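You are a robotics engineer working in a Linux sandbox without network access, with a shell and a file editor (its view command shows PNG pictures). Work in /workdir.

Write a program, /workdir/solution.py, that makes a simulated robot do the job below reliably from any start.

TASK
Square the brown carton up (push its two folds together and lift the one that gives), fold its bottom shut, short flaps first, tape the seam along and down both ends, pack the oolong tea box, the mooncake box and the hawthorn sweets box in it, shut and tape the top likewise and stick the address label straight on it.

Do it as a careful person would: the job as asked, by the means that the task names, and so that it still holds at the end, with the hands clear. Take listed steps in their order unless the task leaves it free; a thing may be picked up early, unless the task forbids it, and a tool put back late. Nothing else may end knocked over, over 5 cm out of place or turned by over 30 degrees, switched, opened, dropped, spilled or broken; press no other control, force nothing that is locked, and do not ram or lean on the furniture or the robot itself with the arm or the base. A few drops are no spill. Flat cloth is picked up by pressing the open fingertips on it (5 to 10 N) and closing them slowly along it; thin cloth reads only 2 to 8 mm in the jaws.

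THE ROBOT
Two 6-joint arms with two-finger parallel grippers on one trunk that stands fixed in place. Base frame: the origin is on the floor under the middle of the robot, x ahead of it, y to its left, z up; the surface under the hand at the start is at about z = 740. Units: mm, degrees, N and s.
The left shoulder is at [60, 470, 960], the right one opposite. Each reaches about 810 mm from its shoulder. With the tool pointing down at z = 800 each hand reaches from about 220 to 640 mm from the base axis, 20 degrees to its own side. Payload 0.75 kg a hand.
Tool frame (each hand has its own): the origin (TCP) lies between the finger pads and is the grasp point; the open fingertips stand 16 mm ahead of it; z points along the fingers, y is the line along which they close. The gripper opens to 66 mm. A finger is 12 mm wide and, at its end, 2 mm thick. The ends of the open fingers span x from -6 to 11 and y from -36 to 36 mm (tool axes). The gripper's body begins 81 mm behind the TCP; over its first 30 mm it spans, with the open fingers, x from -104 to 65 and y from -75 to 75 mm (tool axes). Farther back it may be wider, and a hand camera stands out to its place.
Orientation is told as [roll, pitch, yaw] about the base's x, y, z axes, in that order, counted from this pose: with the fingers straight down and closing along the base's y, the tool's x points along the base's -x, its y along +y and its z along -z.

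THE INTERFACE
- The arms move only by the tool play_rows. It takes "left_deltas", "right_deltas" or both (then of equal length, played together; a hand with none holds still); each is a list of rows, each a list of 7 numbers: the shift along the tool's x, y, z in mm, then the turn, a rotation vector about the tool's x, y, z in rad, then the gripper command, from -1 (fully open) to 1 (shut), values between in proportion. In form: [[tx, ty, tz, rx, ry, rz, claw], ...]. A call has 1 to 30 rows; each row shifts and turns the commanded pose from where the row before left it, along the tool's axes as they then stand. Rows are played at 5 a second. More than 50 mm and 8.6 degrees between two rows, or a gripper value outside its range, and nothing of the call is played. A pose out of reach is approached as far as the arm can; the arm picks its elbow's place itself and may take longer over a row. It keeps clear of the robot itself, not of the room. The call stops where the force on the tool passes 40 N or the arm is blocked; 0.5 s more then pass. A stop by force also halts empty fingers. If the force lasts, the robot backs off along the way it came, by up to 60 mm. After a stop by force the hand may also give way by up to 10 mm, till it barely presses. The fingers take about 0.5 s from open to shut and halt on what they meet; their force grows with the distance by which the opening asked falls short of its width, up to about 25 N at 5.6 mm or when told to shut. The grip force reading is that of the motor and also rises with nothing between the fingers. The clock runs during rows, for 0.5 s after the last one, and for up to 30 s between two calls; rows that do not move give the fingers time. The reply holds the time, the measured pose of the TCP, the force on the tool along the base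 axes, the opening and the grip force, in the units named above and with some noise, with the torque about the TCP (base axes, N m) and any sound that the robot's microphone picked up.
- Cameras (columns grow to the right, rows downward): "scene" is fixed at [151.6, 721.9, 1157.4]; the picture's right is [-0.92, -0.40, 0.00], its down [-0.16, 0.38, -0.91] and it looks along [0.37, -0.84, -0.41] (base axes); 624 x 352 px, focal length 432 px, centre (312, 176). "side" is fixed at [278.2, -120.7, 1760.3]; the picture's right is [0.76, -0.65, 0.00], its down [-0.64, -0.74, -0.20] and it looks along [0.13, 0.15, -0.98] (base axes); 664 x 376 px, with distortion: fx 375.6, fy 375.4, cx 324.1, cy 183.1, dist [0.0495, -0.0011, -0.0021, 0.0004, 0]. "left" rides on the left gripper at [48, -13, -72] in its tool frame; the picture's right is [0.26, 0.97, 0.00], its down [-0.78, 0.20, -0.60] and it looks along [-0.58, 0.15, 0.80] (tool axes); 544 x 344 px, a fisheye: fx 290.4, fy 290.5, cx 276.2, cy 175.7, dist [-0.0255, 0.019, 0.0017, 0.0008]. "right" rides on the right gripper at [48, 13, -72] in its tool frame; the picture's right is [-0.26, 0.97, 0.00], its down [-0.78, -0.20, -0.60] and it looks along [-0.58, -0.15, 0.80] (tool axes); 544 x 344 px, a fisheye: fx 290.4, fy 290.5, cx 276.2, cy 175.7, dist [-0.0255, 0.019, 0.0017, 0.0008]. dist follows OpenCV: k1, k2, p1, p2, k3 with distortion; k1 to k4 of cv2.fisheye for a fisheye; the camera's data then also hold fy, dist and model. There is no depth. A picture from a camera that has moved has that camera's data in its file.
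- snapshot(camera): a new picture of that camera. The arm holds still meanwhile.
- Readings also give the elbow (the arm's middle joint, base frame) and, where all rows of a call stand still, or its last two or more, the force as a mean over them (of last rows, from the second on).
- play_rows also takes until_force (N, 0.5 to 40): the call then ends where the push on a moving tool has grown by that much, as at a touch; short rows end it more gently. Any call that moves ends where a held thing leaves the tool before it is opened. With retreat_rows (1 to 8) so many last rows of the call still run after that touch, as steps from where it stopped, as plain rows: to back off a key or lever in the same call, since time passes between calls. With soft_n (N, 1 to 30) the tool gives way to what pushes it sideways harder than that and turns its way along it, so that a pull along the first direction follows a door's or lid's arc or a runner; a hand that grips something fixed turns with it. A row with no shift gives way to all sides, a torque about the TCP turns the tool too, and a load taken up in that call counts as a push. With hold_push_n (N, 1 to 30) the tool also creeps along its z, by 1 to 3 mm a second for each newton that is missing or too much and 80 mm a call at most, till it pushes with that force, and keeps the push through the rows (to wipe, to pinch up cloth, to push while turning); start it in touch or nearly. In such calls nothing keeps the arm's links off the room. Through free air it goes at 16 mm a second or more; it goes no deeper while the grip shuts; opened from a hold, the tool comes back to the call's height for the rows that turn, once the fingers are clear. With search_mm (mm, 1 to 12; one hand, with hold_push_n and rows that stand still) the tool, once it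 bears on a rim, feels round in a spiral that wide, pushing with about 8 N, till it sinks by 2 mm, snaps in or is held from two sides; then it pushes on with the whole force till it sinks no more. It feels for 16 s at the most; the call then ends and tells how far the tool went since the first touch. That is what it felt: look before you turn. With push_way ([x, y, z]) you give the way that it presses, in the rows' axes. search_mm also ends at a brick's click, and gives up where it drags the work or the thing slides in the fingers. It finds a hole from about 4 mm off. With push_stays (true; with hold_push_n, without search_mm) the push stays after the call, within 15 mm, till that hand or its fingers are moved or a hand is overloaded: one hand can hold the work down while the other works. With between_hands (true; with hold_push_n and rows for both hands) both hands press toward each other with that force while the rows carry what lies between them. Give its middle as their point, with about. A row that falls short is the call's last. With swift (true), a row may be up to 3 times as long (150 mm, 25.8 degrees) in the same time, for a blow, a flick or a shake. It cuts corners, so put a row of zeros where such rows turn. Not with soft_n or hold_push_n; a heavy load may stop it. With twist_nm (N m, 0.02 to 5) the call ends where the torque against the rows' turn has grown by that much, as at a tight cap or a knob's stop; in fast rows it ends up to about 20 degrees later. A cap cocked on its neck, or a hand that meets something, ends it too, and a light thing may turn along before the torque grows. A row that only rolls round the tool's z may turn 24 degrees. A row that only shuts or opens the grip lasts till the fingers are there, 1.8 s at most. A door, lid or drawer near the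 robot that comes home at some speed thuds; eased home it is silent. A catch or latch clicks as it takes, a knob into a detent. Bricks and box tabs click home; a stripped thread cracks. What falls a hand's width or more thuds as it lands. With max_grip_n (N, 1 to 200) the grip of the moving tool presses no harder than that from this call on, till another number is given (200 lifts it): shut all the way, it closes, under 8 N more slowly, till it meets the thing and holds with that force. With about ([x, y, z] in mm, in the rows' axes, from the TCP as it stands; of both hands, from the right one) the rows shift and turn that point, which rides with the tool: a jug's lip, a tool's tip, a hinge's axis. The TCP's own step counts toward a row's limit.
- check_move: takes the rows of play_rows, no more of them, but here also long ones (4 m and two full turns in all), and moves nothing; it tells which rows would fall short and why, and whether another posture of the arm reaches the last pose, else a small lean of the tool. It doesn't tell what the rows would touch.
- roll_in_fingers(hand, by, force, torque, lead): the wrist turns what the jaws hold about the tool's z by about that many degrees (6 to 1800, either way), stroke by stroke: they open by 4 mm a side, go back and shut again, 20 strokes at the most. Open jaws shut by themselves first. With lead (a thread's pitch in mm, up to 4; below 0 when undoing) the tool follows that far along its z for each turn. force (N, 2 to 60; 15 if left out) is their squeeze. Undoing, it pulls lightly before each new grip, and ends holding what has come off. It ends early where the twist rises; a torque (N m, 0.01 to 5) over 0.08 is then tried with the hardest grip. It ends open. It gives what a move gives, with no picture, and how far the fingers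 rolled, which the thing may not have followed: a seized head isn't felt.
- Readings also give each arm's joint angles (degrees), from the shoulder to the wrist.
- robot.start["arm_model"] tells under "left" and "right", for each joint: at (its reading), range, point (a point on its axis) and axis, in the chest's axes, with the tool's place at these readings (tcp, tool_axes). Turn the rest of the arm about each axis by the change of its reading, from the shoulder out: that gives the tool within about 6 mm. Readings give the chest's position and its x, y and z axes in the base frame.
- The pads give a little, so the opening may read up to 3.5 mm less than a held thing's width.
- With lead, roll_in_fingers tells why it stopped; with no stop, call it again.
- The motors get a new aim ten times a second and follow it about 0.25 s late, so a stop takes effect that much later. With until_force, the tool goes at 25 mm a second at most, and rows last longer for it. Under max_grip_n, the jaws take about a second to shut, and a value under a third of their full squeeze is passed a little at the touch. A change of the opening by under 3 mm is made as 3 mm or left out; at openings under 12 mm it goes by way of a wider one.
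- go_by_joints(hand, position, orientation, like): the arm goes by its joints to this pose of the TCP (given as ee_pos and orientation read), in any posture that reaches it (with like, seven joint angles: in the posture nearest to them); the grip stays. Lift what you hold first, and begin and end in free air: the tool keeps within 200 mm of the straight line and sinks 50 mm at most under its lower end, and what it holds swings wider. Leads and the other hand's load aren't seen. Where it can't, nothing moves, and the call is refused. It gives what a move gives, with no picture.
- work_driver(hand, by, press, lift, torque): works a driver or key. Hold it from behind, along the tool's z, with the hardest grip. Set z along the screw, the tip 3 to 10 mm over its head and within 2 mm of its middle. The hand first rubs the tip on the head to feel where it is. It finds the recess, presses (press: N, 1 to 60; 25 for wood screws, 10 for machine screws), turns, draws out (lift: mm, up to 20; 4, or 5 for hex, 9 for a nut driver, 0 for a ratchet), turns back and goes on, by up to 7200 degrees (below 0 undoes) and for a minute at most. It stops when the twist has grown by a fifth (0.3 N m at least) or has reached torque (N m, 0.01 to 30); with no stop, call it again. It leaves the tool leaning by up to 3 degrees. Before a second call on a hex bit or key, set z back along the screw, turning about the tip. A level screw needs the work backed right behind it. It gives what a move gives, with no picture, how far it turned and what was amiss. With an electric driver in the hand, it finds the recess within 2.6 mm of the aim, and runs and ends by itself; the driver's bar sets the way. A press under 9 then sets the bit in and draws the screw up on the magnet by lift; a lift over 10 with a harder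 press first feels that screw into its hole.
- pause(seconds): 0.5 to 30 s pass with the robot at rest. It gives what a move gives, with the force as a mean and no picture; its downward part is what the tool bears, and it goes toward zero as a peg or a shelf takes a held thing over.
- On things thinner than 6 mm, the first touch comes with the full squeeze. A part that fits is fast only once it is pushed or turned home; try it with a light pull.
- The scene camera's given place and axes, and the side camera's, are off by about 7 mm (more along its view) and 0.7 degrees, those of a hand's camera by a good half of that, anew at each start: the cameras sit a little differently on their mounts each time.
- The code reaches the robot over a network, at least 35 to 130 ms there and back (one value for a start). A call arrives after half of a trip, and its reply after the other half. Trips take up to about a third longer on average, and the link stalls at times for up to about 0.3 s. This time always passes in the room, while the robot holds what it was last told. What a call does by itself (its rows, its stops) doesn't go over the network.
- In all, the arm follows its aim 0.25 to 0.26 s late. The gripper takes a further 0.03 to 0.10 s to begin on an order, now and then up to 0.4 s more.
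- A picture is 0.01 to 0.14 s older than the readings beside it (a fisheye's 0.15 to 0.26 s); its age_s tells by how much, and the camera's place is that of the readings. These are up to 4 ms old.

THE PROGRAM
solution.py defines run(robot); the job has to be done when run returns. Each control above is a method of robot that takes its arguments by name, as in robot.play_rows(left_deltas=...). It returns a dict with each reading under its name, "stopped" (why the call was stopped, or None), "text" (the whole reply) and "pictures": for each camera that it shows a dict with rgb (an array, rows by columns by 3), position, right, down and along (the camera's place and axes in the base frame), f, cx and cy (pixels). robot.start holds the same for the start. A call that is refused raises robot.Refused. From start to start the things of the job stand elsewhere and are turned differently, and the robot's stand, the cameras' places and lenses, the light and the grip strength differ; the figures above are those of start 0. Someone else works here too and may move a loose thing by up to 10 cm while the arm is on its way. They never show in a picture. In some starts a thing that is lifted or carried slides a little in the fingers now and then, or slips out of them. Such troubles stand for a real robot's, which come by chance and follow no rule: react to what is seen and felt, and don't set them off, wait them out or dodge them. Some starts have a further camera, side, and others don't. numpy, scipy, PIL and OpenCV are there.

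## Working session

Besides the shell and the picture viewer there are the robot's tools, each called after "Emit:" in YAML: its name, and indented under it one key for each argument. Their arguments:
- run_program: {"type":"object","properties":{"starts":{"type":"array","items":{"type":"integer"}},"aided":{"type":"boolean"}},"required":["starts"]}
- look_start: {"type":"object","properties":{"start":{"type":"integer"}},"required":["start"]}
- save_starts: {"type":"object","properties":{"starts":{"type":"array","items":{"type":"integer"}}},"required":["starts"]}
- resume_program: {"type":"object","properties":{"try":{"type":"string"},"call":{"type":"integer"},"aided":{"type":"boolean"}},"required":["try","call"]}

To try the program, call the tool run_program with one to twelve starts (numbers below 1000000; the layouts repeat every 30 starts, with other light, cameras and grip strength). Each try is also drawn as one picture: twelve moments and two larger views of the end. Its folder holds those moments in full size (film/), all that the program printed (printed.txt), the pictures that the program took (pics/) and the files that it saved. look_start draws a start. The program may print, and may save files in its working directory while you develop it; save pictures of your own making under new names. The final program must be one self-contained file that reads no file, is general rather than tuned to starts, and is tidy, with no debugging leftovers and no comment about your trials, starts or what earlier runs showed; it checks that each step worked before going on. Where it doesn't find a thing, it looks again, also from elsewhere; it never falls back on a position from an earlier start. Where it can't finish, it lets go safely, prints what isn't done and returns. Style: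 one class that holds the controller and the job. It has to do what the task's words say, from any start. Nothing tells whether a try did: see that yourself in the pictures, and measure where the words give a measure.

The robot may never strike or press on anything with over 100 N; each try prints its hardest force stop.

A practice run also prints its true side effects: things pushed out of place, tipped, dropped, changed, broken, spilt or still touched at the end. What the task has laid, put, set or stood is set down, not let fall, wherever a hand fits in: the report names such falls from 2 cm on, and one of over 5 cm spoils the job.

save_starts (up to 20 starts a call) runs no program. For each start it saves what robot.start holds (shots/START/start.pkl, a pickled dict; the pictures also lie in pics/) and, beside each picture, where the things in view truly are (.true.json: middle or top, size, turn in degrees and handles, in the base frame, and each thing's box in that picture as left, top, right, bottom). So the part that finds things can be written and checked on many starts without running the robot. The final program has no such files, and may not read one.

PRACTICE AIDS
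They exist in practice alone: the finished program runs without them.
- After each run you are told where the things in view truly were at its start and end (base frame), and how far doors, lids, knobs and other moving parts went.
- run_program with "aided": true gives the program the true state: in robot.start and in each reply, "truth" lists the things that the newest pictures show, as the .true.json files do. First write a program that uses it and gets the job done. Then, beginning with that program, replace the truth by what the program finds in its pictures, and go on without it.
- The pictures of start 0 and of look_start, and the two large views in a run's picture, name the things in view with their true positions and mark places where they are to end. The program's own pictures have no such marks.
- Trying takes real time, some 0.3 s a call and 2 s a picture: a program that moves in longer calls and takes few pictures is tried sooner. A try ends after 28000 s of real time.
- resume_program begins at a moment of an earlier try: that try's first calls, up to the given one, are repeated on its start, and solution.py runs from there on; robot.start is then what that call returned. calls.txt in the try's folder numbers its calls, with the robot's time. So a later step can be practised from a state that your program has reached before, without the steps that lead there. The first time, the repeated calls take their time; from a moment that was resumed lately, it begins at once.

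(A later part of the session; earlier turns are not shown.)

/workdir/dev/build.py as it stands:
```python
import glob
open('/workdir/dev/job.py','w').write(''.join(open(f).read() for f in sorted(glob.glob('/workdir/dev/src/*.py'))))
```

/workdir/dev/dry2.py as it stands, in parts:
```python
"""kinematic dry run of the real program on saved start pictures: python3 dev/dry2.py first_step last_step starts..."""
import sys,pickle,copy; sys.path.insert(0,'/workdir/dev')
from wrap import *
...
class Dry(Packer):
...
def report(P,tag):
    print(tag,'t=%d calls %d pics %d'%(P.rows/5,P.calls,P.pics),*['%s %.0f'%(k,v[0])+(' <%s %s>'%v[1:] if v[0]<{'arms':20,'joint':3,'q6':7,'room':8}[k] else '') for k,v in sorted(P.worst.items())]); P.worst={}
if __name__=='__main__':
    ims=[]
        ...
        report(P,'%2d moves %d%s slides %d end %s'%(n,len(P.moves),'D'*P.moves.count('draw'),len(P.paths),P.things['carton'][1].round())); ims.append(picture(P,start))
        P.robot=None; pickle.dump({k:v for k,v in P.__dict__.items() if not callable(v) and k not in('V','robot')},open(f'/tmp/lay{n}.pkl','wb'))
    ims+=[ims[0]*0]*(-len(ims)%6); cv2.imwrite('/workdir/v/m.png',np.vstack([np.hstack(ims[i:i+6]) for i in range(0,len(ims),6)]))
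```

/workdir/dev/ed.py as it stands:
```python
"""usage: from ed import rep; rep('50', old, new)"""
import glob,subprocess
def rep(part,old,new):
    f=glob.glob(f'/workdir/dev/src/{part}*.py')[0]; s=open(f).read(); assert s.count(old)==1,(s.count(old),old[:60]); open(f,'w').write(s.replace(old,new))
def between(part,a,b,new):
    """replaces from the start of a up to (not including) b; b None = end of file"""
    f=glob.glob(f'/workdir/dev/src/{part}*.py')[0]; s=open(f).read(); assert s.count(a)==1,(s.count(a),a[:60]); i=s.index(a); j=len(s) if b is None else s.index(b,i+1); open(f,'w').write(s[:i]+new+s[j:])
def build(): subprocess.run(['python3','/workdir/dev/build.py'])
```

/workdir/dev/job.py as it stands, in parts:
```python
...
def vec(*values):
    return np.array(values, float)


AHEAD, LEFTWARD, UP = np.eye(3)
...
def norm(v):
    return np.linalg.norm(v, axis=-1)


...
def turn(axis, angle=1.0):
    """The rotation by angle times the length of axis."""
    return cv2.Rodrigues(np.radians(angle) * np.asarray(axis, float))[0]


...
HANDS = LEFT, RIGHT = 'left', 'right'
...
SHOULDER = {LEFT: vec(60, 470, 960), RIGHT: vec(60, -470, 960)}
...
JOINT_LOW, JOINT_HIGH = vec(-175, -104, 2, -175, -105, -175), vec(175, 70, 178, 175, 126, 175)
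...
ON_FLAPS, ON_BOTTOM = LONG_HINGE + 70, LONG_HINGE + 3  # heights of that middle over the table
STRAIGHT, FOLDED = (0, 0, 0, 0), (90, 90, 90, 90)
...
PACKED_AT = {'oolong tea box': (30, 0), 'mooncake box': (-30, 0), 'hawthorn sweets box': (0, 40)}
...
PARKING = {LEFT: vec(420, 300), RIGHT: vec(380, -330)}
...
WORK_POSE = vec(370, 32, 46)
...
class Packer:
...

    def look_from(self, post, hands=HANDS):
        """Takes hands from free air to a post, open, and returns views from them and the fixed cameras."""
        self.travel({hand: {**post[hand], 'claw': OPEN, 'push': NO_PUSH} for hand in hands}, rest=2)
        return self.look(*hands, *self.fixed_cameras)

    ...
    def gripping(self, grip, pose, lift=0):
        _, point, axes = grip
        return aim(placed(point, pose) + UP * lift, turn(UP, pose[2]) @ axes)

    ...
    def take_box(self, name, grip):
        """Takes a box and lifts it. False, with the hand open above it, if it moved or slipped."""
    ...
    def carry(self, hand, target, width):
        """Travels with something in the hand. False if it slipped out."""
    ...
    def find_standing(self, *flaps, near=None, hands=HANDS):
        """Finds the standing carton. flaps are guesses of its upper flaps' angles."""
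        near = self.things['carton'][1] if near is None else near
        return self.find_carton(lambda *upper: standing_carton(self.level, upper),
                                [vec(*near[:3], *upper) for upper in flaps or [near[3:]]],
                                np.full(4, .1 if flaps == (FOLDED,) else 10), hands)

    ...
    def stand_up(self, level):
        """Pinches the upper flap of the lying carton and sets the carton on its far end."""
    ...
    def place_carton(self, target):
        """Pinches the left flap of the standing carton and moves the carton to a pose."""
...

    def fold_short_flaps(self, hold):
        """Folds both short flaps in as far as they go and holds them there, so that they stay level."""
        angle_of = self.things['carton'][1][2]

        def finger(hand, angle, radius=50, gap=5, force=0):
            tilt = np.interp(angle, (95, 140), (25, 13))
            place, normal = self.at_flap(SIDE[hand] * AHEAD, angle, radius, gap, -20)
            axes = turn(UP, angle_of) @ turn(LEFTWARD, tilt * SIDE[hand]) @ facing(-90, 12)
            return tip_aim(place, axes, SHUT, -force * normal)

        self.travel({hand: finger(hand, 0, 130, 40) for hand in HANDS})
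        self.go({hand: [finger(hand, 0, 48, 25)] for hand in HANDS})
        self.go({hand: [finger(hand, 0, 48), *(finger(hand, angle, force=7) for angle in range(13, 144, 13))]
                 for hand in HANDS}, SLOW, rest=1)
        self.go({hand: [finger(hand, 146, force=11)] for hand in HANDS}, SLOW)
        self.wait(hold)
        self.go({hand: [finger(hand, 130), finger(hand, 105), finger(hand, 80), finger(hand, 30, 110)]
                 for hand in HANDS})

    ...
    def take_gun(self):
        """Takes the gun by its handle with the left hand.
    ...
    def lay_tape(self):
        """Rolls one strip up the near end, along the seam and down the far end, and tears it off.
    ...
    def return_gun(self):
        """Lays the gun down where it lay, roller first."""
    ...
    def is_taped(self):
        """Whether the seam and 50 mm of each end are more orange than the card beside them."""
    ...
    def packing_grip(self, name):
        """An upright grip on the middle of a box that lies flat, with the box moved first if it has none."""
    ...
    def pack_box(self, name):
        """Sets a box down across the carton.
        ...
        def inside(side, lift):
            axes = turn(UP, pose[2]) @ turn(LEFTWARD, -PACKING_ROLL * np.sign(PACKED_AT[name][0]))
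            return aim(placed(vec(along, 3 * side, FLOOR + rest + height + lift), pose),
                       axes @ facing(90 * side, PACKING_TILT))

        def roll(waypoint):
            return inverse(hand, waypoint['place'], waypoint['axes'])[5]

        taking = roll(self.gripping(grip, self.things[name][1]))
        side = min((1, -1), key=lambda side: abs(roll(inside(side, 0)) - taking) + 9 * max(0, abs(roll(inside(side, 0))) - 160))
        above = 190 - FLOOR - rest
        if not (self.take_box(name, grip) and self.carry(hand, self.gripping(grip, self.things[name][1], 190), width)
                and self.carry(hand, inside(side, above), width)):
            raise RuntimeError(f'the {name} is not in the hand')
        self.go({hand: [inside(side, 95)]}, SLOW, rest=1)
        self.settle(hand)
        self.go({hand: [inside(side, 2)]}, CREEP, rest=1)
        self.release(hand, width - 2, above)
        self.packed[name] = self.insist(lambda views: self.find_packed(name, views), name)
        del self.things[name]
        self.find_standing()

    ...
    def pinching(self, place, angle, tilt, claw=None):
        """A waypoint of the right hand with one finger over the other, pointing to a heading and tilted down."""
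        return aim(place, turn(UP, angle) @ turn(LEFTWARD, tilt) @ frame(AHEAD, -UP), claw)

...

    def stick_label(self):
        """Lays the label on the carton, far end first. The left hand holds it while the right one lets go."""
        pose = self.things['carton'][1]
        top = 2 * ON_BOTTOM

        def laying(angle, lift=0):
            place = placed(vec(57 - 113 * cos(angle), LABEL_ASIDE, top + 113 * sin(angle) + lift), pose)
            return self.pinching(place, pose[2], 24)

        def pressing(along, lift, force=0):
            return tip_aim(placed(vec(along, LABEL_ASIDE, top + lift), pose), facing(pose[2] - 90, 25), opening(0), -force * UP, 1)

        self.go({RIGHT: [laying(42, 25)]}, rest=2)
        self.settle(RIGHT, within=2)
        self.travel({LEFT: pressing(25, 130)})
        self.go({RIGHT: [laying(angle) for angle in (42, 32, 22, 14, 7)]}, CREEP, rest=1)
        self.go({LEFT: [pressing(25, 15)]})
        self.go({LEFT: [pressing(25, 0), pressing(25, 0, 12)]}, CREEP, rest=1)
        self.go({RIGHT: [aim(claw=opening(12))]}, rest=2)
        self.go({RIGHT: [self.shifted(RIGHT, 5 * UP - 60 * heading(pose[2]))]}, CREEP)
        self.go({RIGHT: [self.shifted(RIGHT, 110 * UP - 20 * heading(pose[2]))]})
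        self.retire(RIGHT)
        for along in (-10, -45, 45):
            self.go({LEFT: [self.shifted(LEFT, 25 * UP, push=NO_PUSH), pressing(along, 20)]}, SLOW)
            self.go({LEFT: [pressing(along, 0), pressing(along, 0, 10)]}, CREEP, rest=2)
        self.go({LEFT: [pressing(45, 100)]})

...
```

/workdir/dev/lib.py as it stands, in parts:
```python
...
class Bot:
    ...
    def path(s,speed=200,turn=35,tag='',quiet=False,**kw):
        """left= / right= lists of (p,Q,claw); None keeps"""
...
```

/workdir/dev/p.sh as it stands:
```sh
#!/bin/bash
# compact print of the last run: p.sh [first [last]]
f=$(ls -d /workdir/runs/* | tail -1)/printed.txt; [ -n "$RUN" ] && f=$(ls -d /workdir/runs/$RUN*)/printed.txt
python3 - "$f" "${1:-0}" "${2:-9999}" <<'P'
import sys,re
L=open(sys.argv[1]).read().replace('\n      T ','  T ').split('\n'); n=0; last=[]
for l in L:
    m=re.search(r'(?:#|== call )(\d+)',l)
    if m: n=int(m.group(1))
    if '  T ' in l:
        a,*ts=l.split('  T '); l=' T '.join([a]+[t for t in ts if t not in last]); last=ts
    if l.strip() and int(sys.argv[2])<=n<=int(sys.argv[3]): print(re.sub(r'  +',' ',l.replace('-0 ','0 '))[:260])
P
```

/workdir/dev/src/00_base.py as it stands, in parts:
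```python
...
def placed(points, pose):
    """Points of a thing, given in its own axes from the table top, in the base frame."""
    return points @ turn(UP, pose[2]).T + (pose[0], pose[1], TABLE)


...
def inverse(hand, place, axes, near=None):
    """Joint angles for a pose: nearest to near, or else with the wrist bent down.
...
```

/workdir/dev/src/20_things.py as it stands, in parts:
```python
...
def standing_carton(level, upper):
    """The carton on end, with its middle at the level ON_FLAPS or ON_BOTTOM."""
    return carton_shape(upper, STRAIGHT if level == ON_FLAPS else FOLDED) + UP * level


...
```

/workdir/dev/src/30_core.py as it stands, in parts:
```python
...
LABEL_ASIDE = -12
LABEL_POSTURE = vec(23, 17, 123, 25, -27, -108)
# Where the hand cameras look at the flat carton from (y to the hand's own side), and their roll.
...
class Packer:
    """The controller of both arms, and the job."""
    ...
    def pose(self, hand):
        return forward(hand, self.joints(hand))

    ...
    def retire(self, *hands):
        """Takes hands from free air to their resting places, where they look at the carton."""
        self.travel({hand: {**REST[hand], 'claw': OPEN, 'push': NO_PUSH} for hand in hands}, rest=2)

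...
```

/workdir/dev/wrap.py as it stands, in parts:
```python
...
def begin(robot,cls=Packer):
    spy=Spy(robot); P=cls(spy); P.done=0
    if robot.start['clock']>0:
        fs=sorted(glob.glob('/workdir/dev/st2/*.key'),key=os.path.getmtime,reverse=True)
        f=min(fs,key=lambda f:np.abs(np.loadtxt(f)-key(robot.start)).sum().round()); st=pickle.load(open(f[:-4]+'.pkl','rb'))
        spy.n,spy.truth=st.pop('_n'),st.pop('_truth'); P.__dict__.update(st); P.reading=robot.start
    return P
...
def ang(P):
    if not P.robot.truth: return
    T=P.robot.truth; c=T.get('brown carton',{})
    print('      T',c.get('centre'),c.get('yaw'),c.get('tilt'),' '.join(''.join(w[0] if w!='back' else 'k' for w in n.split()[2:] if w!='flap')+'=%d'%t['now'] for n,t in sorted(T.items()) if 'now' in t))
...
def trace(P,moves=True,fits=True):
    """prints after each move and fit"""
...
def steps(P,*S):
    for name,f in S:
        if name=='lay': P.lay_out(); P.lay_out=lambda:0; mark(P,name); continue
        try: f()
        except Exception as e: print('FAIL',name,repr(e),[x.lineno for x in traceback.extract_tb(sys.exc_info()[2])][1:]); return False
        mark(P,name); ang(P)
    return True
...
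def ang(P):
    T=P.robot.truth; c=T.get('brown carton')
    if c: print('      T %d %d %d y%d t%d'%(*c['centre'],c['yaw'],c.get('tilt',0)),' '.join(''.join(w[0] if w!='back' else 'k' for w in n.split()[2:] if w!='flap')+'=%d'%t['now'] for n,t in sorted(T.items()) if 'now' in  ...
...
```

```bash
cd /workdir; cat > dev/dry3.py <<'E'
"""dry run of the later steps"""
import sys; sys.path.insert(0,'/workdir/dev')
from dry2 import *
def load(n):
    job.fit=realfit; P=Dry(n); st=pickle.load(open(f'/tmp/lay{n}.pkl','rb')); P.__dict__.update(st); P.worst={}; P.rows=P.calls=P.pics=0
    P.finders=lambda:{n:(lambda V,n=n:P.things[n]) for n in P.things}; job.fit=lambda f,g,*a,**k:(np.array(g,float),1.); P.lay_out=lambda:0
    P.is_taped=lambda *a:True; P.find_packed=lambda n,v:vec(PACKED_AT[n][0],0,40); P.moves=[]
    return P
def later(P):
    return [('square',P.square),('stand',lambda:P.stand_up(ON_FLAPS)),('seal',P.seal),('turn',P.turn_over),('place',lambda:P.place_carton(WORK_POSE)),('spread',P.spread_flaps)]+[(n[:4],lambda n=n:P.pack_box(n)) for n in PACKED_AT]+[('seal',P.seal),('label',P.label)]
if __name__=='__main__':
  for n in map(int,sys.argv[1:]):
    P=load(n)
    for name,f in later(P):
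        try: f()
        except RuntimeError as e: print('FAIL',n,name,e,[x.lineno for x in traceback.extract_tb(sys.exc_info()[2])][1:-2]); break
        if len(sys.argv)==2 or any(v[0]<{'arms':20,'joint':3,'q6':7,'room':8}[k] for k,v in P.worst.items()): report(P,'%d %s'%(n,name))
        P.worst={}
E
ls /tmp/lay*.pkl | wc -l; python3 dev/build.py; time python3 dev/dry3.py 7
```

```text
30
7 square t=47 calls 12 pics 4 arms 118 joint 23 q6 34 room 8 <square.raise_walls ('l', 46, array([393., 322., 806.]))>
7 stand t=67 calls 21 pics 8 arms 158 joint 22 q6 36 room 18
7 seal t=226 calls 76 pics 28 arms -2 <seal.lay_tape (116, 39)> joint 19 q6 11 room -49 <release.bear ('l', 0, array([381., 336., 749.]))>
7 turn t=265 calls 92 pics 36 arms 193 joint 8 q6 16 room 2 <turn_over.stand_up ('l', 21, array([185., 104., 837.]))>
7 place t=280 calls 100 pics 40 arms 159 joint 42 q6 65 room 99
7 spread t=298 calls 105 pics 44 arms 42 joint 33 q6 29 room 99
7 oolo t=353 calls 129 pics 61 arms 146 joint 23 q6 26 room 14
7 moon t=388 calls 145 pics 74 arms 198 joint 22 q6 42 room 26
7 hawt t=424 calls 161 pics 87 arms 192 joint 25 q6 26 room 44
7 seal t=592 calls 217 pics 107 arms -2 <seal.lay_tape (116, 39)> joint 11 q6 4 <shut_flaps.fold_long_flaps l> room -49 <release.bear ('l', 0, array([381., 336., 749.]))>
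FAIL 7 label the right hand does not reach [ 553. -301.  912.] [1592, 1556]
real	0m4.367s
user	0m4.313s
sys	0m0.151s
```

```bash
cd /workdir; cat > /tmp/t1.py <<'E'
import sys; sys.path.insert(0,'/workdir/dev')
from dry3 import *
for n in range(30):
    st=pickle.load(open(f'/tmp/lay{n}.pkl','rb')); pose=st['things']['feeder'][1]
    at=lambda along,lift: Packer.pinching(None,placed(vec(along - 55, 0, 75 + lift), pose), pose[2], 16)
    s=at(-45,110); q=inverse(RIGHT,s['place'],s['axes'],LABEL_POSTURE); s=at(0,2); q2=inverse(RIGHT,s['place'],s['axes'],q); s=at(-100,35); q3=inverse(RIGHT,s['place'],s['axes'],q2)
    print(n,pose.round(),q.round(),q2.round(),q3.round(), [ (k[:3],v[1].round().tolist()) for k,v in st['things'].items() if k in BOXES])
E
python3 /tmp/t1.py; ls runs | tail -62 | tr '\n' ' '; grep -l "label" runs/*/printed.txt | head -20
```

```text
0 [ 519. -364.  -30.] [-51.  19. 126.  88.  72. -53.] [-43.  39. 121. 101.  69. -70.] [-60.  32. 126.  83.  75. -67.] [('moo', [540.0, -220.0, 90.0]), ('haw', [347.0, -350.0, 99.0]), ('ool', [380.0, -480.0, 0.0])]
1 [ 615. -217.   16.] [ -32.   18.  127.  -24.  -41. -256.] [ -30.   41.  114.  -18.  -51. -262.] [ -35.   28.  137.  -22.  -60. -264.] [('moo', [628.0, -356.0, 155.0]), ('haw', [460.0, -400.0, -120.0]), ('ool', [380.0, -340.0, 60.0])]
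2 [ 597. -187.  -31.] [-57.  46.  73.  77.  80. -28.] [-52.  60.  69.  82.  74. -37.] [-63.  55.  72.  75.  83. -36.] [('moo', [340.0, -340.0, -90.0]), ('haw', [479.0, -358.0, -35.0]), ('ool', [400.0, -440.0, -150.0])]
3 [ 670. -201.   17.] [ -29.   25.  114.  -21.  -34. -256.] [ -28.   46.  101.  -16.  -42. -261.] [ -31.   32.  126.  -17.  -52. -263.] [('moo', [420.0, -460.0, -150.0]), ('haw', [487.0, -322.0, -51.0]), ('ool', [360.0, -340.0, -60.0])]
4 [ 523. -270.    7.] [-44.   8. 145. 135.  54. -71.] [-38.  36. 134. 147.  66. -84.] [-53.  26. 152. 133.  72. -88.] [('moo', [380.0, -320.0, 90.0]), ('haw', [247.0, -393.0, 169.0]), ('ool', [517.0, -423.0, -174.0])]
5 [ 525. -285.  -11.] [-54.  16. 132. 103.  63. -57.] [-46.  38. 125. 117.  65. -74.] [-64.  29. 135. 100.  70. -74.] [('moo', [340.0, -260.0, -180.0]), ('haw', [329.0, -351.0, 171.0]), ('ool', [440.0, -440.0, -120.0])]
6 [ 575. -143.  -10.] [-59.  33.  98.  91.  64. -38.] [-54.  50.  90. 100.  61. -50.] [-66.  42. 102.  91.  69. -51.] [('moo', [400.0, -280.0, 0.0]), ('haw', [444.0, -395.0, 177.0]), ('ool', [314.0, -410.0, -59.0])]
7 [ 651. -282.   11.] [ -24.   19.  125.  -19.  -39. -258.] [ -22.   42.  112.  -14.  -49. -264.] [ -26.   29.  136.  -17.  -59. -265.] [('moo', [459.0, -354.0, 76.0]), ('haw', [320.0, -436.0, -87.0]), ('ool', [336.0, -268.0, 60.0])]
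8 [ 592. -298.  -13.] [-44.  21. 122. 107.  58. -53.] [-38.  42. 114. 120.  60. -68.] [-52.  31. 127. 107.  66. -69.] [('moo', [480.0, -440.0, -120.0]), ('haw', [328.0, -450.0, 85.0]), ('ool', [380.0, -340.0, 150.0])]
9 [ 545. -274.   37.] [ -5.  10. 142.  41. -51.  71.] [ -9.  37. 131.  30. -63.  84.] [  4.  26. 150.  42. -71.  87.] [('moo', [440.0, -460.0, -150.0]), ('haw', [308.0, -360.0, 159.0]), ('ool', [420.0, -320.0, -60.0])]
10 [ 603. -198.  -34.] [-55.  48.  69.  76.  82. -26.] [-51.  61.  66.  80.  76. -35.] [-61.  57.  68.  74.  85. -34.] [('moo', [610.0, 57.0, 89.0]), ('haw', [430.0, -298.0, -4.0]), ('ool', [380.0, -400.0, -180.0])]
11 [ 650. -230.    0.] [-39.  26. 113. 122.  45. -54.] [-35.  46. 102. 133.  49. -66.] [-45.  33. 122. 127.  57. -69.] [('moo', [545.0, -281.0, 122.0]), ('haw', [368.0, -303.0, 88.0]), ('ool', [460.0, -400.0, -150.0])]
12 [ 517. -317.    2.] [-41.   6. 149. 133.  56. -71.] [-35.  35. 139. 146.  69. -86.] [-52.  25. 155. 130.  75. -91.] [('moo', [340.0, -440.0, -150.0]), ('haw', [294.0, -324.0, -78.0]), ('ool', [506.0, -463.0, 163.0])]
13 [ 550. -230.    0.] [-51.  17. 129. 116.  55. -59.] [-45.  39. 120. 129.  60. -74.] [-59.  29. 135. 116.  66. -75.] [('moo', [432.0, -288.0, 20.0]), ('haw', [292.0, -296.0, 145.0]), ('ool', [400.0, -420.0, -150.0])]
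14 [ 576. -344.  -30.] [-46.  25. 114.  90.  69. -47.] [-40.  43. 108. 100.  66. -61.] [-54.  36. 115.  87.  73. -60.] [('moo', [380.0, -320.0, -180.0]), ('haw', [414.0, -455.0, 34.0]), ('ool', [287.0, -456.0, -83.0])]
15 [ 585. -129.  -31.] [-61.  55.  55.  74.  86. -20.] [-56.  68.  51.  77.  80. -27.] [-66.  65.  51.  72.  90. -27.] [('moo', [340.0, -420.0, -60.0]), ('haw', [413.0, -371.0, -69.0]), ('ool', [520.0, -340.0, -60.0])]
16 [ 420. -327.    3.] [-62.  -3. 163. 114.  65. -71.] [-49.  36. 154. 136.  81. -97.] [ -84.   28.  165.  102.   76. -103.] [('moo', [500.0, -480.0, -180.0]), ('haw', [308.0, -294.0, -141.0]), ('ool', [320.0, -440.0, 150.0])]
17 [ 575. -221.    0.] [-48.  20. 124. 116.  53. -57.] [-43.  41. 115. 129.  57. -71.] [-56.  30. 131. 118.  64. -73.] [('moo', [320.0, -460.0, 120.0]), ('haw', [380.0, -340.0, 120.0]), ('ool', [529.0, -394.0, 57.0])]
18 [ 602. -154.    0.] [-52.  28. 108. 108.  52. -46.] [-47.  47.  98. 119.  53. -59.] [-58.  36. 115. 111.  61. -62.] [('moo', [498.0, -257.0, -84.0]), ('haw', [627.0, -378.0, 139.0]), ('ool', [414.0, -301.0, -96.0])]
19 [ 629. -196.  -21.] [-52.  39.  86.  86.  67. -32.] [-47.  55.  79.  93.  63. -42.] [-58.  47.  89.  86.  71. -44.] [('moo', [340.0, -360.0, -60.0]), ('haw', [429.0, -261.0, -167.0]), ('ool', [500.0, -360.0, -180.0])]
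20 [ 516. -250.   -6.] [-57.  16. 132. 105.  62. -57.] [-49.  38. 124. 119.  65. -74.] [-67.  29. 135. 102.  70. -74.] [('moo', [480.0, -420.0, 60.0]), ('haw', [597.0, -126.0, 150.0]), ('ool', [357.0, -410.0, 52.0])]
21 [ 495. -365.  -10.] [-47.   6. 150. 114.  62. -67.] [-38.  35. 141. 131.  71. -87.] [-61.  25. 153. 109.  74. -89.] [('moo', [480.0, -520.0, -180.0]), ('haw', [354.0, -314.0, -118.0]), ('ool', [320.0, -440.0, 0.0])]
22 [ 616. -223.   23.] [ -25.   17.  128.   -3.  -40. -268.] [ -25.   41.  116.   -2.  -51. -269.] [ -25.   28.  139.   -2.  -61. -269.] [('moo', [465.0, -383.0, -125.0]), ('haw', [314.0, -371.0, -27.0]), ('ool', [400.0, -300.0, 60.0])]
23 [ 545. -210.   10.] [-47.  14. 135. 132.  50. -66.] [-42.  38. 124. 144.  59. -79.] [-54.  27. 142. 133.  67. -82.] [('moo', [440.0, -400.0, -150.0]), ('haw', [575.0, -333.0, -173.0]), ('ool', [325.0, -342.0, 35.0])]
24 [ 611. -256.   20.] [ -22.   15.  132.   -4.  -42. -268.] [ -22.   40.  120.   -3.  -53. -269.] [ -23.   27.  143.   -3.  -64. -269.] [('moo', [440.0, -440.0, 60.0]), ('haw', [347.0, -344.0, -133.0]), ('ool', [460.0, -280.0, 30.0])]
25 [ 466. -172.   29.] [ -46.    6.  149.  -22.  -50. -261.] [ -43.   35.  137.  -15.  -67. -268.] [ -52.   26.  158.  -22.  -77. -271.] [('moo', [519.0, -315.0, 9.0]), ('haw', [381.0, -387.0, 14.0]), ('ool', [360.0, -260.0, -30.0])]
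26 [ 585. -144.  -26.] [-60.  47.  71.  78.  79. -26.] [-55.  61.  67.  82.  73. -35.] [-66.  55.  71.  76.  82. -35.] [('moo', [300.0, -340.0, -90.0]), ('haw', [417.0, -349.0, 5.0]), ('ool', [420.0, -460.0, -180.0])]
27 [ 600. -230.    0.] [-44.  21. 122. 120.  50. -57.] [-39.  42. 112. 132.  55. -70.] [-51.  31. 129. 122.  62. -72.] [('moo', [340.0, -340.0, 90.0]), ('haw', [471.0, -385.0, -44.0]), ('ool', [380.0, -480.0, 0.0])]
28 [ 643. -198.    5.] [ -40.   26.  113.  -54.  -43. -236.] [ -37.   46.  101.  -43.  -48. -247.] [ -46.   33.  122.  -49.  -56. -251.] [('moo', [460.0, -480.0, -180.0]), ('haw', [370.0, -373.0, -138.0]), ('ool', [500.0, -340.0, -60.0])]
29 [ 567. -252.  -31.] [-55.  35.  96.  80.  77. -38.] [-49.  50.  92.  87.  72. -50.] [-62.  44.  95.  77.  80. -49.] [('moo', [300.0, -340.0, -90.0]), ('haw', [432.0, -365.0, -34.0]), ('ool', [400.0, -480.0, 150.0])]
003_start0 004_start0 005_start13 006_start13 007_start7 008_start7 009_start7 010_start7 011_start7 012_start7 013_start7 014_start7 015_start7 016_start7 017_start7 018_start7 019_start7 020_start7 021_start7 022_start7 023_start7 024_start7 025_start7 026_start7 027_start7 028_start7 029_start7 030_start7 031_start7 032_start13 032_start22 032_start7 033_start7 034_start7 035_start7 036_start7 037_start7 038_start7 039_start7 040_start7 041_start7 042_start7 043_start7 044_start7 045_start7 046_start7 047_start7 048_start7 049_start7 050_start7 051_start7 052_start7 053_start7 054_start7 055_start7 056_start7 057_start7 058_start7 059_start7 060_start7 061_start7 runs/003_start0/printed.txt
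runs/004_start0/printed.txt
runs/039_start7/printed.txt
runs/042_start7/printed.txt
runs/043_start7/printed.txt
```

```bash
cd /workdir; python3 - <<'E'
import sys; sys.path.insert(0,'dev')
from ed import *
rep('30','LABEL_POSTURE = vec(23, 17, 123, 25, -27, -108)','LABEL_POSTURE = vec(-40, 20, 120, -45, -55, 115)')
build()
E
time python3 dev/dry3.py $(seq 0 29) | grep -v " seal \| turn \| square " | cut -c1-250
```

```text
FAIL 1 moon the mooncake box is not in the hand []
4 stand t=66 calls 21 pics 8 arms 168 joint 22 q6 36 room 2 <stand_up ('l', 21, array([178.,  27., 837.]))>
5 stand t=67 calls 21 pics 8 arms 173 joint 22 q6 34 room 8 <stand_up ('l', 21, array([187.,  41., 843.]))>
6 stand t=67 calls 21 pics 8 arms 158 joint 22 q6 37 room -3 <stand_up ('l', 21, array([180.,   4., 832.]))>
8 stand t=67 calls 21 pics 8 arms 160 joint 22 q6 36 room 8 <stand_up ('l', 21, array([187.,  11., 843.]))>
9 stand t=67 calls 21 pics 8 arms 163 joint 22 q6 37 room -8 <stand_up ('l', 20, array([189.,   4., 827.]))>
11 moon t=415 calls 158 pics 79 arms 198 joint 20 q6 32 room 6 <shift_box.take_box ('r', 17, array([ 620., -289.,  821.]))>
12 stand t=67 calls 21 pics 8 arms 155 joint 22 q6 37 room 2 <stand_up ('l', 21, array([178.,  -3., 837.]))>
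13 stand t=67 calls 21 pics 8 arms 159 joint 22 q6 36 room 2 <stand_up ('l', 21, array([178.,   7., 837.]))>
15 stand t=66 calls 21 pics 8 arms 166 joint 22 q6 34 room -3 <stand_up ('l', 21, array([177.,  31., 832.]))>
15 label t=645 calls 242 pics 111 arms 35 joint 2 <label.take_label ('r', array([ -56.,   68.,   51., -103.,  -80.,  153.]))> q6 22 room 27
16 label t=672 calls 255 pics 116 arms 35 joint 11 q6 22 room -48 <label.take_label ('r', 29, array([ 189., -317.,  787.]))>
18 stand t=67 calls 21 pics 8 arms 159 joint 22 q6 36 room 2 <stand_up ('l', 21, array([188.,   7., 837.]))>
20 stand t=67 calls 21 pics 8 arms 154 joint 22 q6 38 room -5 <stand_up ('l', 31, array([184.,  36., 830.]))>
20 hawt t=451 calls 175 pics 92 arms 215 joint 6 q6 10 room 7 <shift_box.take_box ('r', 16, array([ 575., -194.,  822.]))>
23 stand t=67 calls 21 pics 8 arms 159 joint 22 q6 36 room 2 <stand_up ('l', 21, array([178.,   7., 837.]))>
25 label t=642 calls 242 pics 111 arms 35 joint 18 q6 22 room 5 <label.take_label ('r', 63, array([ 186., -190.,  840.]))>
26 stand t=66 calls 21 pics 8 arms 163 joint 22 q6 36 room 2 <stand_up ('l', 21, array([178.,  17., 837.]))>
29 stand t=67 calls 21 pics 8 arms 160 joint 22 q6 36 room 8 <stand_up ('l', 21, array([187.,  11., 843.]))>
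real	1m56.482s
user	1m54.933s
sys	0m1.679s
```

```bash
cd /workdir; cat > /tmp/t2.py <<'E'
import sys; sys.path.insert(0,'/workdir/dev')
from dry3 import *
for n in map(int,sys.argv[1:]):
    P=load(n); P.level=ON_BOTTOM; P.things['carton']=(standing_carton(ON_BOTTOM,(-55,0,-55,0)),vec(*WORK_POSE,-55,0,-55,0))
    P.retire(*HANDS); out=[]
    g=P.go
    for name in PACKED_AT:
        try:
            gr=P.packing_grip(name); P.pack_box(name); out.append(name[:3]+gr[0][0]+str(len(P.moves)))
        except RuntimeError as e: print('FAIL',n,name,e,repr(e.__context__),[x.lineno for x in traceback.extract_tb(sys.exc_info()[2])][1:-2]); break
    report(P,'%d %s'%(n,out))
E
time python3 /tmp/t2.py $(seq 0 29) | cut -c1-220
```

```text
0 ['oolr0', 'moor0', 'hawr0'] t=133 calls 60 pics 55 arms 146 joint 20 q6 26 room 14
FAIL 1 mooncake box the mooncake box is not in the hand None []
1 ['oolr0'] t=71 calls 33 pics 30 arms 146 joint 13 q6 26 room 14
2 ['oolr0', 'moor0', 'hawr0'] t=129 calls 60 pics 55 arms 146 joint 22 q6 26 room 14
3 ['oolr0', 'moor0', 'hawr0'] t=130 calls 60 pics 55 arms 167 joint 22 q6 26 room 14
4 ['oolr0', 'moor0', 'hawr0'] t=130 calls 60 pics 55 arms 146 joint 22 q6 16 room 11
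5 ['oolr0', 'moor0', 'hawr0'] t=126 calls 60 pics 55 arms 146 joint 22 q6 25 room 14
6 ['oolr0', 'moor0', 'hawr0'] t=127 calls 60 pics 55 arms 167 joint 22 q6 26 room 14
7 ['oolr0', 'moor0', 'hawr0'] t=130 calls 60 pics 55 arms 146 joint 22 q6 26 room 14
8 ['oolr0', 'moor0', 'hawr0'] t=132 calls 60 pics 55 arms 167 joint 22 q6 26 room 14
9 ['oolr0', 'moor0', 'hawr0'] t=130 calls 60 pics 55 arms 167 joint 22 q6 24 room 14
10 ['oolr0', 'mool3', 'hawr3'] t=209 calls 98 pics 76 arms 163 joint 7 q6 26 room 14
11 ['oolr0', 'moor1', 'hawr1'] t=156 calls 73 pics 60 arms 146 joint 20 q6 26 room 6 <shift_box.take_box ('r', 17, array([ 620., -289.,  821.]))>
12 ['oolr0', 'moor0', 'hawr0'] t=132 calls 60 pics 55 arms 167 joint 22 q6 24 room 14
13 ['oolr0', 'moor0', 'hawr0'] t=127 calls 60 pics 55 arms 146 joint 22 q6 26 room 14
14 ['oolr0', 'moor0', 'hawr0'] t=131 calls 60 pics 55 arms 167 joint 22 q6 25 room 14
15 ['oolr0', 'moor0', 'hawr0'] t=130 calls 60 pics 55 arms 167 joint 22 q6 26 room 14
16 ['oolr0', 'moor0', 'hawr1'] t=156 calls 73 pics 60 arms 167 joint 22 q6 24 room 14
17 ['oolr0', 'moor0', 'hawr0'] t=129 calls 60 pics 55 arms 146 joint 22 q6 25 room 14
18 ['oolr0', 'moor0', 'hawr0'] t=128 calls 60 pics 55 arms 146 joint 5 q6 26 room 14
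19 ['oolr0', 'moor0', 'hawr0'] t=131 calls 60 pics 55 arms 167 joint 10 q6 26 room 14
20 ['oolr0', 'moor0', 'hawr1'] t=151 calls 73 pics 60 arms 146 joint 6 q6 10 room 7 <shift_box.take_box ('r', 16, array([ 575., -194.,  822.]))>
21 ['oolr0', 'moor0', 'hawr0'] t=132 calls 60 pics 55 arms 167 joint 22 q6 23 room 14
22 ['oolr0', 'moor0', 'hawr0'] t=128 calls 60 pics 55 arms 146 joint 22 q6 24 room 14
23 ['oolr0', 'moor0', 'hawr0'] t=130 calls 60 pics 55 arms 146 joint 22 q6 26 room 12
24 ['oolr0', 'moor0', 'hawr0'] t=132 calls 60 pics 55 arms 146 joint 22 q6 26 room 14
25 ['oolr0', 'moor0', 'hawr0'] t=126 calls 60 pics 55 arms 167 joint 22 q6 26 room 14
26 ['oolr0', 'moor0', 'hawr0'] t=128 calls 60 pics 55 arms 167 joint 22 q6 26 room 14
27 ['oolr0', 'moor0', 'hawr0'] t=131 calls 60 pics 55 arms 146 joint 22 q6 26 room 14
28 ['oolr0', 'moor0', 'hawr0'] t=133 calls 60 pics 55 arms 167 joint 22 q6 26 room 14
29 ['oolr0', 'moor0', 'hawr0'] t=130 calls 60 pics 55 arms 167 joint 22 q6 26 room 14
real	0m34.737s
user	0m33.993s
sys	0m0.867s
```

```bash
cd /workdir; python3 - <<'E'
import sys; sys.path.insert(0,'dev')
from ed import *
rep('70',"""        if not (self.take_box(name, grip) and self.carry(hand, self.gripping(grip, self.things[name][1], 190), width)
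                and self.carry(hand, inside(side, above), width)):
""","""        raised = self.gripping(grip, (*PARKING[hand], self.things[name][1][2]), 195)
        if not (self.take_box(name, grip) and self.carry(hand, raised, width) and self.carry(hand, inside(side, above), width)):
""")
build()
E
python3 /tmp/t2.py $(seq 0 29) | cut -c1-220 | grep -v "room 14$"
cat > solution.py <<'E'
import sys; sys.path.insert(0,'/workdir/dev')
from wrap import *
def run(robot):
    P=begin(robot); trace(P,('turn_over','stand_up','spread_flaps','lay_tape'),True); self=P
    P.extra=lambda:(ang(P) if P.gun_grip is None else None)
    def rest():
        self.find_standing(FOLDED,hands=(LEFT,)); self.take_gun(); self.lay_tape(); self.return_gun(); self.find_standing(FOLDED)
        print('taped',self.is_taped(),(100*self.tape_seen).round())
    try:
        steps(P,('seal',rest),('turn',P.turn_over),('place',lambda:P.place_carton(WORK_POSE)),('spread',P.spread_flaps))
    except Exception as e: print('FAIL',repr(e),traceback.format_exc())
    print('\n'*3000)
E
```

```text
4 ['oolr0', 'moor0', 'hawr0'] t=131 calls 60 pics 55 arms 146 joint 22 q6 16 room 11
11 ['oolr0', 'moor1', 'hawr1'] t=157 calls 73 pics 60 arms 146 joint 20 q6 26 room 6 <shift_box.take_box ('r', 17, array([ 620., -289.,  821.]))>
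20 ['oolr0', 'moor0', 'hawr1'] t=152 calls 73 pics 60 arms 146 joint 6 q6 10 room 7 <shift_box.take_box ('r', 16, array([ 575., -194.,  822.]))>
23 ['oolr0', 'moor0', 'hawr0'] t=131 calls 60 pics 55 arms 146 joint 22 q6 26 room 12
```

Emit:
resume_program:
  try: "053_start7"
  call: 168
  aided: true

```text
start 7: the program ran to its end; ended at 305 s after 23 calls; force stops 0; side effects: parcel back bottom is still touched; parcel front bottom is still touched; pc gun is still touched; picture: runs/062_start7/film.png
truly, at the start (base frame, mm): brown carton middle [420.0, 109.0, 742.0], turned -88.0 degrees; oolong tea box middle [336.0, -268.0, 760.0], turned 60.0 degrees; brown carton inside top [375.0, 107.0, 813.0], turned -88.0 degrees; mooncake box middle [459.0, -354.0, 758.0], turned 76.0 degrees; hawthorn sweets box middle [320.0, -436.0, 756.0], turned -87.0 degrees; address label middle [651.0, -282.0, 815.0], turned -79.0 degrees; brown carton left bottom flap middle [336.0, 135.0, 748.0], turned to 0.0 degrees (shut 90.0, open 0.0); brown carton front bottom flap middle [334.0, 105.0, 742.0], turned to 0.0 degrees (shut 90.0, open 0.0); brown carton left wall middle [419.0, 139.0, 748.0], turned to 2.0 degrees (shut 90.0, open 0.0); brown carton back bottom flap middle [339.0, -35.0, 751.0], turned to 0.0 degrees (shut 90.0, open 0.0); brown carton back wall middle [426.0, -31.0, 751.0], turned to 178.0 degrees (shut 90.0, open 0.0); brown carton right bottom flap middle [345.0, -65.0, 744.0], turned to -0.0 degrees (shut 90.0, open 0.0); brown carton left top flap middle [501.0, 142.0, 748.0], turned to 0.0 degrees (shut 90.0, open 0.0); brown carton front top flap middle [506.0, 112.0, 742.0], turned to 0.0 degrees (shut 90.0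, open 0.0); brown carton right wall middle [427.0, -62.0, 744.0], turned to 2.0 degrees (shut 90.0, open 0.0); brown carton back top flap middle [512.0, -28.0, 751.0], turned to 0.0 degrees (shut 90.0, open 0.0)
truly, at the end (base frame, mm): brown carton middle [307.0, 67.0, 861.0], turned -129.0 degrees; oolong tea box middle [294.0, -269.0, 760.0], turned 119.0 degrees; brown carton inside top [362.0, 22.0, 906.0], turned -129.0 degrees; mooncake box middle [459.0, -354.0, 758.0], turned 76.0 degrees; hawthorn sweets box middle [320.0, -436.0, 756.0], turned -87.0 degrees; address label middle [651.0, -282.0, 815.0], turned -79.0 degrees; brown carton left bottom flap middle [403.0, 73.0, 908.0], turned to 90.0 degrees (shut 90.0, open 0.0); brown carton back bottom flap middle [388.0, -3.0, 912.0], turned to 89.5 degrees (shut 90.0, open 0.0); brown carton front bottom flap middle [334.0, 45.0, 912.0], turned to 90.3 degrees (shut 90.0, open 0.0); red tape gun middle [221.0, -103.0, 1067.0], turned 60.0 degrees; brown carton left wall middle [426.0, 100.0, 861.0], turned to 88.7 degrees (shut 90.0, open 0.0); brown carton back wall middle [416.0, -26.0, 861.0], turned to 91.3 degrees (shut 90.0, open 0.0); brown carton right bottom flap middle [320.0, -31.0, 908.0], turned to 90.0 degrees (shut 90.0, open 0.0); brown carton left top flap middle [426.0, 100.0, 779.0], turned to -0.0 degrees (shut 90.0, open 0.0); brown carton right wall middle [297.0, -58.0, 861.0], turned to 88.7 degrees (shut 90.0, open 0.0); brown carton back top flap middle [418.0, -27.0, 775.0], turned to -2.7 degrees (shut 90.0, open 0.0)
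truly, parts that move: brown carton left bottom flap turns from 90 (shut) to 0 (open) degrees: 0 at the start, 0 to 90.2 on the way, 90 at the end; brown carton front bottom flap turns from 90 (shut) to 0 (open) degrees: 0 at the start, 0 to 90.3 on the way, 90.3 at the end; brown carton left wall turns from 90 (shut) to 0 (open) degrees: 2 at the start, 2 to 88.7 on the way, 88.7 at the end; brown carton back bottom flap turns from 90 (shut) to 0 (open) degrees: 0 at the start, 0 to 89.5 on the way, 89.5 at the end; brown carton back wall turns from 90 (shut) to 0 (open) degrees: 178 at the start, 91.3 to 178 on the way, 91.3 at the end; brown carton right bottom flap turns from 90 (shut) to 0 (open) degrees: -0 at the start, -0 to 90.2 on the way, 90 at the end; brown carton left top flap turns from 90 (shut) to 0 (open) degrees: 0 at the start, 0 to 0 on the way, -0 at the end; brown carton front top flap turns from 90 (shut) to 0 (open) degrees: 0 at the start, 0 to 6.2 on the way, 6 at the end
```

```bash
cd /workdir; dev/p.sh
```

```text
 fit find_carton [363.8 17. 49.3 90. 90. 90. 90. ] 0.79
 fit find_gun [436.5 355.3 12.5] 0.68
 fit take_gun [438. 355.5 11.9] 0.86
 fit gauge_gun [ 5.5 0.2 1.2 -1.6 2.1 0. ] 0.80
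 #190 lay_tape:1391 l 222 29 1154 lag 0 -2 4 F 0 5 -8 w 21.8
 #191 lay_tape:1392 l 238 -102 1118 lag 1 1 5 F -2 10 -8 w 21.8
FAIL seal RuntimeError('the left hand does not reach [ 256. -129. 1102.]') [7, 1394, 631, 75, 605]
```

```bash
cd /workdir; cat > dev/reach.py <<'E'
"""records the waypoints of the carton-relative steps and rates carton poses"""
import sys; sys.path.insert(0,'/workdir/dev')
from dry3 import *
def record():
    P=load(7); rec=[]; mv=P.move
    def move(paths,*a,**k):
        names=[f.name for f in traceback.extract_stack() if f.filename.endswith('job.py')]
        r=mv(paths,*a,**k)
        top=[n for n in names if n in('lay_tape','fold_short_flaps','fold_long_flaps','spread_flaps','stick_label','pack_box')]
        if top and not set(names)&{'gauge_gun','look_from','take_box','carry','place_carton','retire'}:
            c=P.things['carton'][1]; R=turn(UP,c[2])
            for h,W in paths.items():
                W=[P.goal[h]] if 'travel' in names else [{**P.goal[h],**w} for w in W]
                for w in W: rec.append((top[0]+('/B' if P.level==ON_FLAPS else '/T'),h,(w['place']-placed(0*UP,c))@R,R.T@w['axes'],P.goal[h]['q']))
        return r
    P.move=move; P.check=lambda:P.__dict__.update(track={h:[] for h in HANDS})
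    for name,f in later(P): f()
    return rec
def rate(rec,pose):
    out={}; R=turn(UP,pose[2])
    for tag,h,p,Q,q0 in rec:
        p,Q=placed(p,pose),R@Q; q=inverse(h,p,Q,q0); span=norm(p-200*Q[:,2]-SHOULDER[h]); k=tag+h[0]
        o=out.setdefault(k,[999,999,999]); o[0]=min(o[0],602-span); o[1]=min(o[1],(q-JOINT_LOW)[[0,1,3,4,5]].min(),(JOINT_HIGH-q).min()); o[2]=min(o[2],abs(q[4]))
    return out
if __name__=='__main__':
    rec=record()
    for pose in eval(sys.argv[1]):
        print(pose,' '.join('%s:%d/%d/%d'%(k.replace('fold_','').replace('_flaps',''),*v) for k,v in rate(rec,pose).items() if v[0]<45 or v[1]<15 or v[2]<10))
E
python3 dev/reach.py "[(x,y,a) for a in (38,46,54) for x,y in ((370,32),(370,55),(370,75),(350,55),(390,55),(390,75))]"
```

```text
(370, 32, 38) short/Bl:-10/15/64 lay_tape/Bl:14/12/46 pack_box/Tr:-20/7/67 short/Tl:15/25/55 long/Tl:231/-32/4 lay_tape/Tl:28/5/37
(370, 55, 38) short/Bl:0/19/62 lay_tape/Bl:17/13/44 pack_box/Tr:-38/-6/79 short/Tl:26/29/53 long/Tl:247/-43/6 lay_tape/Tl:31/6/34
(370, 75, 38) short/Bl:7/22/61 short/Br:35/28/63 long/Br:34/26/37 lay_tape/Bl:19/13/42 pack_box/Tr:-54/-6/82 short/Tl:34/31/52 long/Tl:261/-52/8 lay_tape/Tl:32/6/33
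(350, 55, 38) short/Bl:14/26/60 long/Bl:245/45/9 lay_tape/Bl:35/18/45 pack_box/Tr:-28/2/71 short/Tl:42/32/51 long/Tl:261/-34/4 lay_tape/Tl:51/11/36
(390, 55, 38) short/Bl:-16/14/65 long/Br:30/27/38 lay_tape/Bl:-1/6/43 pack_box/Tr:-48/-6/82 short/Tl:9/23/56 long/Tl:233/-50/7 lay_tape/Tl:11/0/33
(390, 75, 38) short/Bl:-8/12/64 short/Br:29/26/64 long/Br:19/23/40 lay_tape/Bl:0/7/41 lay_tape/Br:38/26/24 pack_box/Tr:-64/-6/82 short/Tl:17/26/55 long/Tl:245/-58/9 long/Tr:44/19/32 lay_tape/Tl:12/0/32
(370, 32, 46) short/Bl:17/30/59 long/Br:26/30/40 lay_tape/Bl:24/25/48 pack_box/Tr:-21/5/68 long/Tl:240/11/3
(370, 55, 46) short/Bl:27/32/58 long/Bl:241/46/9 long/Br:14/26/42 lay_tape/Bl:43/25/47 pack_box/Tr:-40/-6/82 long/Tl:257/3/2 long/Tr:37/16/35
(370, 75, 46) short/Bl:34/32/57 long/Bl:255/43/8 long/Br:2/20/44 lay_tape/Br:39/26/29 pack_box/Tr:-56/-6/82 long/Tl:272/-3/0 long/Tr:27/13/36
(350, 55, 46) short/Bl:42/35/55 long/Bl:254/43/9 long/Br:29/29/39 pack_box/Tr:-30/2/72 long/Tl:271/9/4
(390, 55, 46) short/Bl:11/27/60 long/Bl:228/48/9 long/Br:-1/17/45 lay_tape/Bl:39/21/48 lay_tape/Br:42/27/32 pack_box/Tr:-50/-6/82 short/Tl:38/29/51 long/Tl:244/-29/0 long/Tr:20/11/38 lay_tape/Tl:66/14/36
(390, 75, 46) short/Bl:18/28/59 short/Br:39/28/58 long/Bl:241/46/8 long/Br:-12/11/47 lay_tape/Br:27/22/32 pack_box/Tr:-66/-6/82 long/Tl:257/-23/1 long/Tr:10/7/40 lay_tape/Tl:66/14/35 lay_tape/Tr:38/19/26
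(370, 32, 54) long/Br:-5/11/48 lay_tape/Bl:0/28/46 pack_box/Tr:-23/5/69 long/Tr:7/6/41 lay_tape/Tl:31/26/37
(370, 55, 54) long/Br:-17/11/49 lay_tape/Bl:18/34/47 lay_tape/Br:41/27/38 pack_box/Tr:-41/-6/83 long/Tr:-3/-3/43
(370, 75, 54) long/Br:-28/6/51 lay_tape/Bl:34/34/47 lay_tape/Br:26/22/38 pack_box/Tr:-57/-6/82 long/Tl:278/16/9 long/Tr:-13/-5/44 lay_tape/Tr:38/19/32
(350, 55, 54) long/Br:-2/15/46 lay_tape/Bl:21/37/46 pack_box/Tr:-31/0/73 long/Tr:13/8/40
(390, 55, 54) short/Bl:39/37/56 long/Br:-32/6/53 lay_tape/Bl:14/31/48 lay_tape/Br:29/23/40 pack_box/Tr:-51/-6/83 long/Tl:250/21/9 long/Tr:-20/-5/46 lay_tape/Tr:40/19/35
(390, 75, 54) long/Br:-43/5/55 lay_tape/Bl:30/31/47 lay_tape/Br:14/18/40 pack_box/Tr:-67/-6/83 long/Tl:264/17/7 long/Tr:-30/-5/48 lay_tape/Tr:25/15/35
```

```bash
cd /workdir; RUN=053 dev/p.sh | grep -v "^ #" | head -40; python3 - <<'E'
import sys,pickle; sys.path.insert(0,'/workdir/dev')
from job import *
out=[]
for n in range(30):
    st=pickle.load(open(f'/tmp/lay{n}.pkl','rb')); T=st['table_top']; e=[]
    for y in(-80,0,80):
        j=int((y+640)/4); i=np.flatnonzero(T[:,j]); e.append(int(120+4*i[0]))
    out.append(tuple(e))
print(out)
E
python3 dev/reach.py "[(x,y,a) for a in (42,46,50) for x,y in ((350,35),(350,45),(340,45),(360,45),(350,55))]" | sed 's/pack_box[^ ]*//'
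```

```text
 fit find_carton [420.4 56.9 -88.9 83.6] 0.31
 fit find_carton [418. 105.7 -88.2 6.2] 0.39
 fit find_carton [421.2 23.8 -88.6 97.2] 0.33
 fit find_carton [420.3 86.5 -89.4 36.5] 0.32
 fit find_carton [422.9 -22.6 -87.9 92.2] 0.91
== call 120 t=168 square
 fit find_carton [368.7 73.6 80.1 -0.9 -0.3 -0.2 0.1] 0.94
== call 134 t=190 stand
 fit find_carton [374.9 14.6 50.2 -0.7 -0.4 -0.8 -0.2] 0.91
== call 147 t=207 place T 320 62 861 y-129 t90 lw=89
== call 154 t=242 short
 fit find_carton [373.1 12.8 50.1 -1.6 84.5 0.1 88.1] 0.92
== call 160 t=249 look
== call 168 t=264 long T 308 68 861 y-129 t90 kb=89 kt=-3 fb=90 ft=6 lb=90 lw=88 rb=90
[(268, 272, 276), (260, 256, 232), (228, 224, 232), (248, 272, 272), (184, 184, 184), (232, 232, 240), (216, 216, 232), (188, 196, 192), (200, 224, 228), (208, 192, 204), (220, 228, 232), (308, 292, 292), (172, 176, 176), (216, 232, 232), (216, 212, 220), (268, 292, 244), (176, 216, 216), (240, 224, 244), (220, 200, 228), (220, 224, 224), (220, 224, 220), (208, 216, 216), (224, 224, 228), (224, 232, 232), (276, 276, 260), (228, 232, 236), (220, 220, 224), (296, 272, 272), (228, 228, 224), (132, 224, 224)]
(350, 35, 42) short/Bl:20/30/59 long/Bl:236/47/9 lay_tape/Bl:42/23/48  long/Tl:252/0/1
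(350, 45, 42) short/Bl:24/30/58 long/Bl:243/45/8  long/Tl:259/-24/0
(340, 45, 42) short/Bl:32/32/57 long/Bl:249/44/8  long/Tl:266/0/1
(360, 45, 42) short/Bl:16/28/59 long/Bl:237/46/9 long/Br:42/31/36  short/Tl:44/31/50 long/Tl:253/-25/0 lay_tape/Tl:67/14/35
(350, 55, 42) short/Bl:28/31/57 long/Bl:250/44/8 long/Br:44/31/36  long/Tl:267/-31/0
(350, 35, 46) short/Bl:34/35/57 long/Br:40/33/38 lay_tape/Bl:30/28/48  long/Tl:255/15/5
(350, 45, 46) short/Bl:38/35/56 long/Bl:247/45/9 long/Br:34/31/38 lay_tape/Bl:38/28/47  long/Tl:263/12/4
(340, 45, 46) long/Br:42/32/37 lay_tape/Bl:39/30/47  long/Tl:269/14/5
(360, 45, 46) short/Bl:30/33/57 long/Bl:241/46/9 long/Br:27/30/40 lay_tape/Bl:37/27/47  long/Tl:257/9/3
(350, 55, 46) short/Bl:42/35/55 long/Bl:254/43/9 long/Br:29/29/39  long/Tl:271/9/4
(350, 35, 50) long/Br:24/30/41 lay_tape/Bl:17/33/48  long/Tl:257/20/9 long/Tr:44/17/35
(350, 45, 50) long/Br:18/28/42 lay_tape/Bl:26/33/47  long/Tl:265/18/9 long/Tr:39/16/35
(340, 45, 50) long/Br:26/30/41 lay_tape/Bl:27/34/47 
(360, 45, 50) short/Bl:44/38/55 long/Br:11/24/43 lay_tape/Bl:24/31/48  long/Tl:259/19/8 long/Tr:30/14/37
(350, 55, 50) long/Br:13/25/43 lay_tape/Bl:34/33/47  long/Tl:273/16/8 long/Tr:34/15/36
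```

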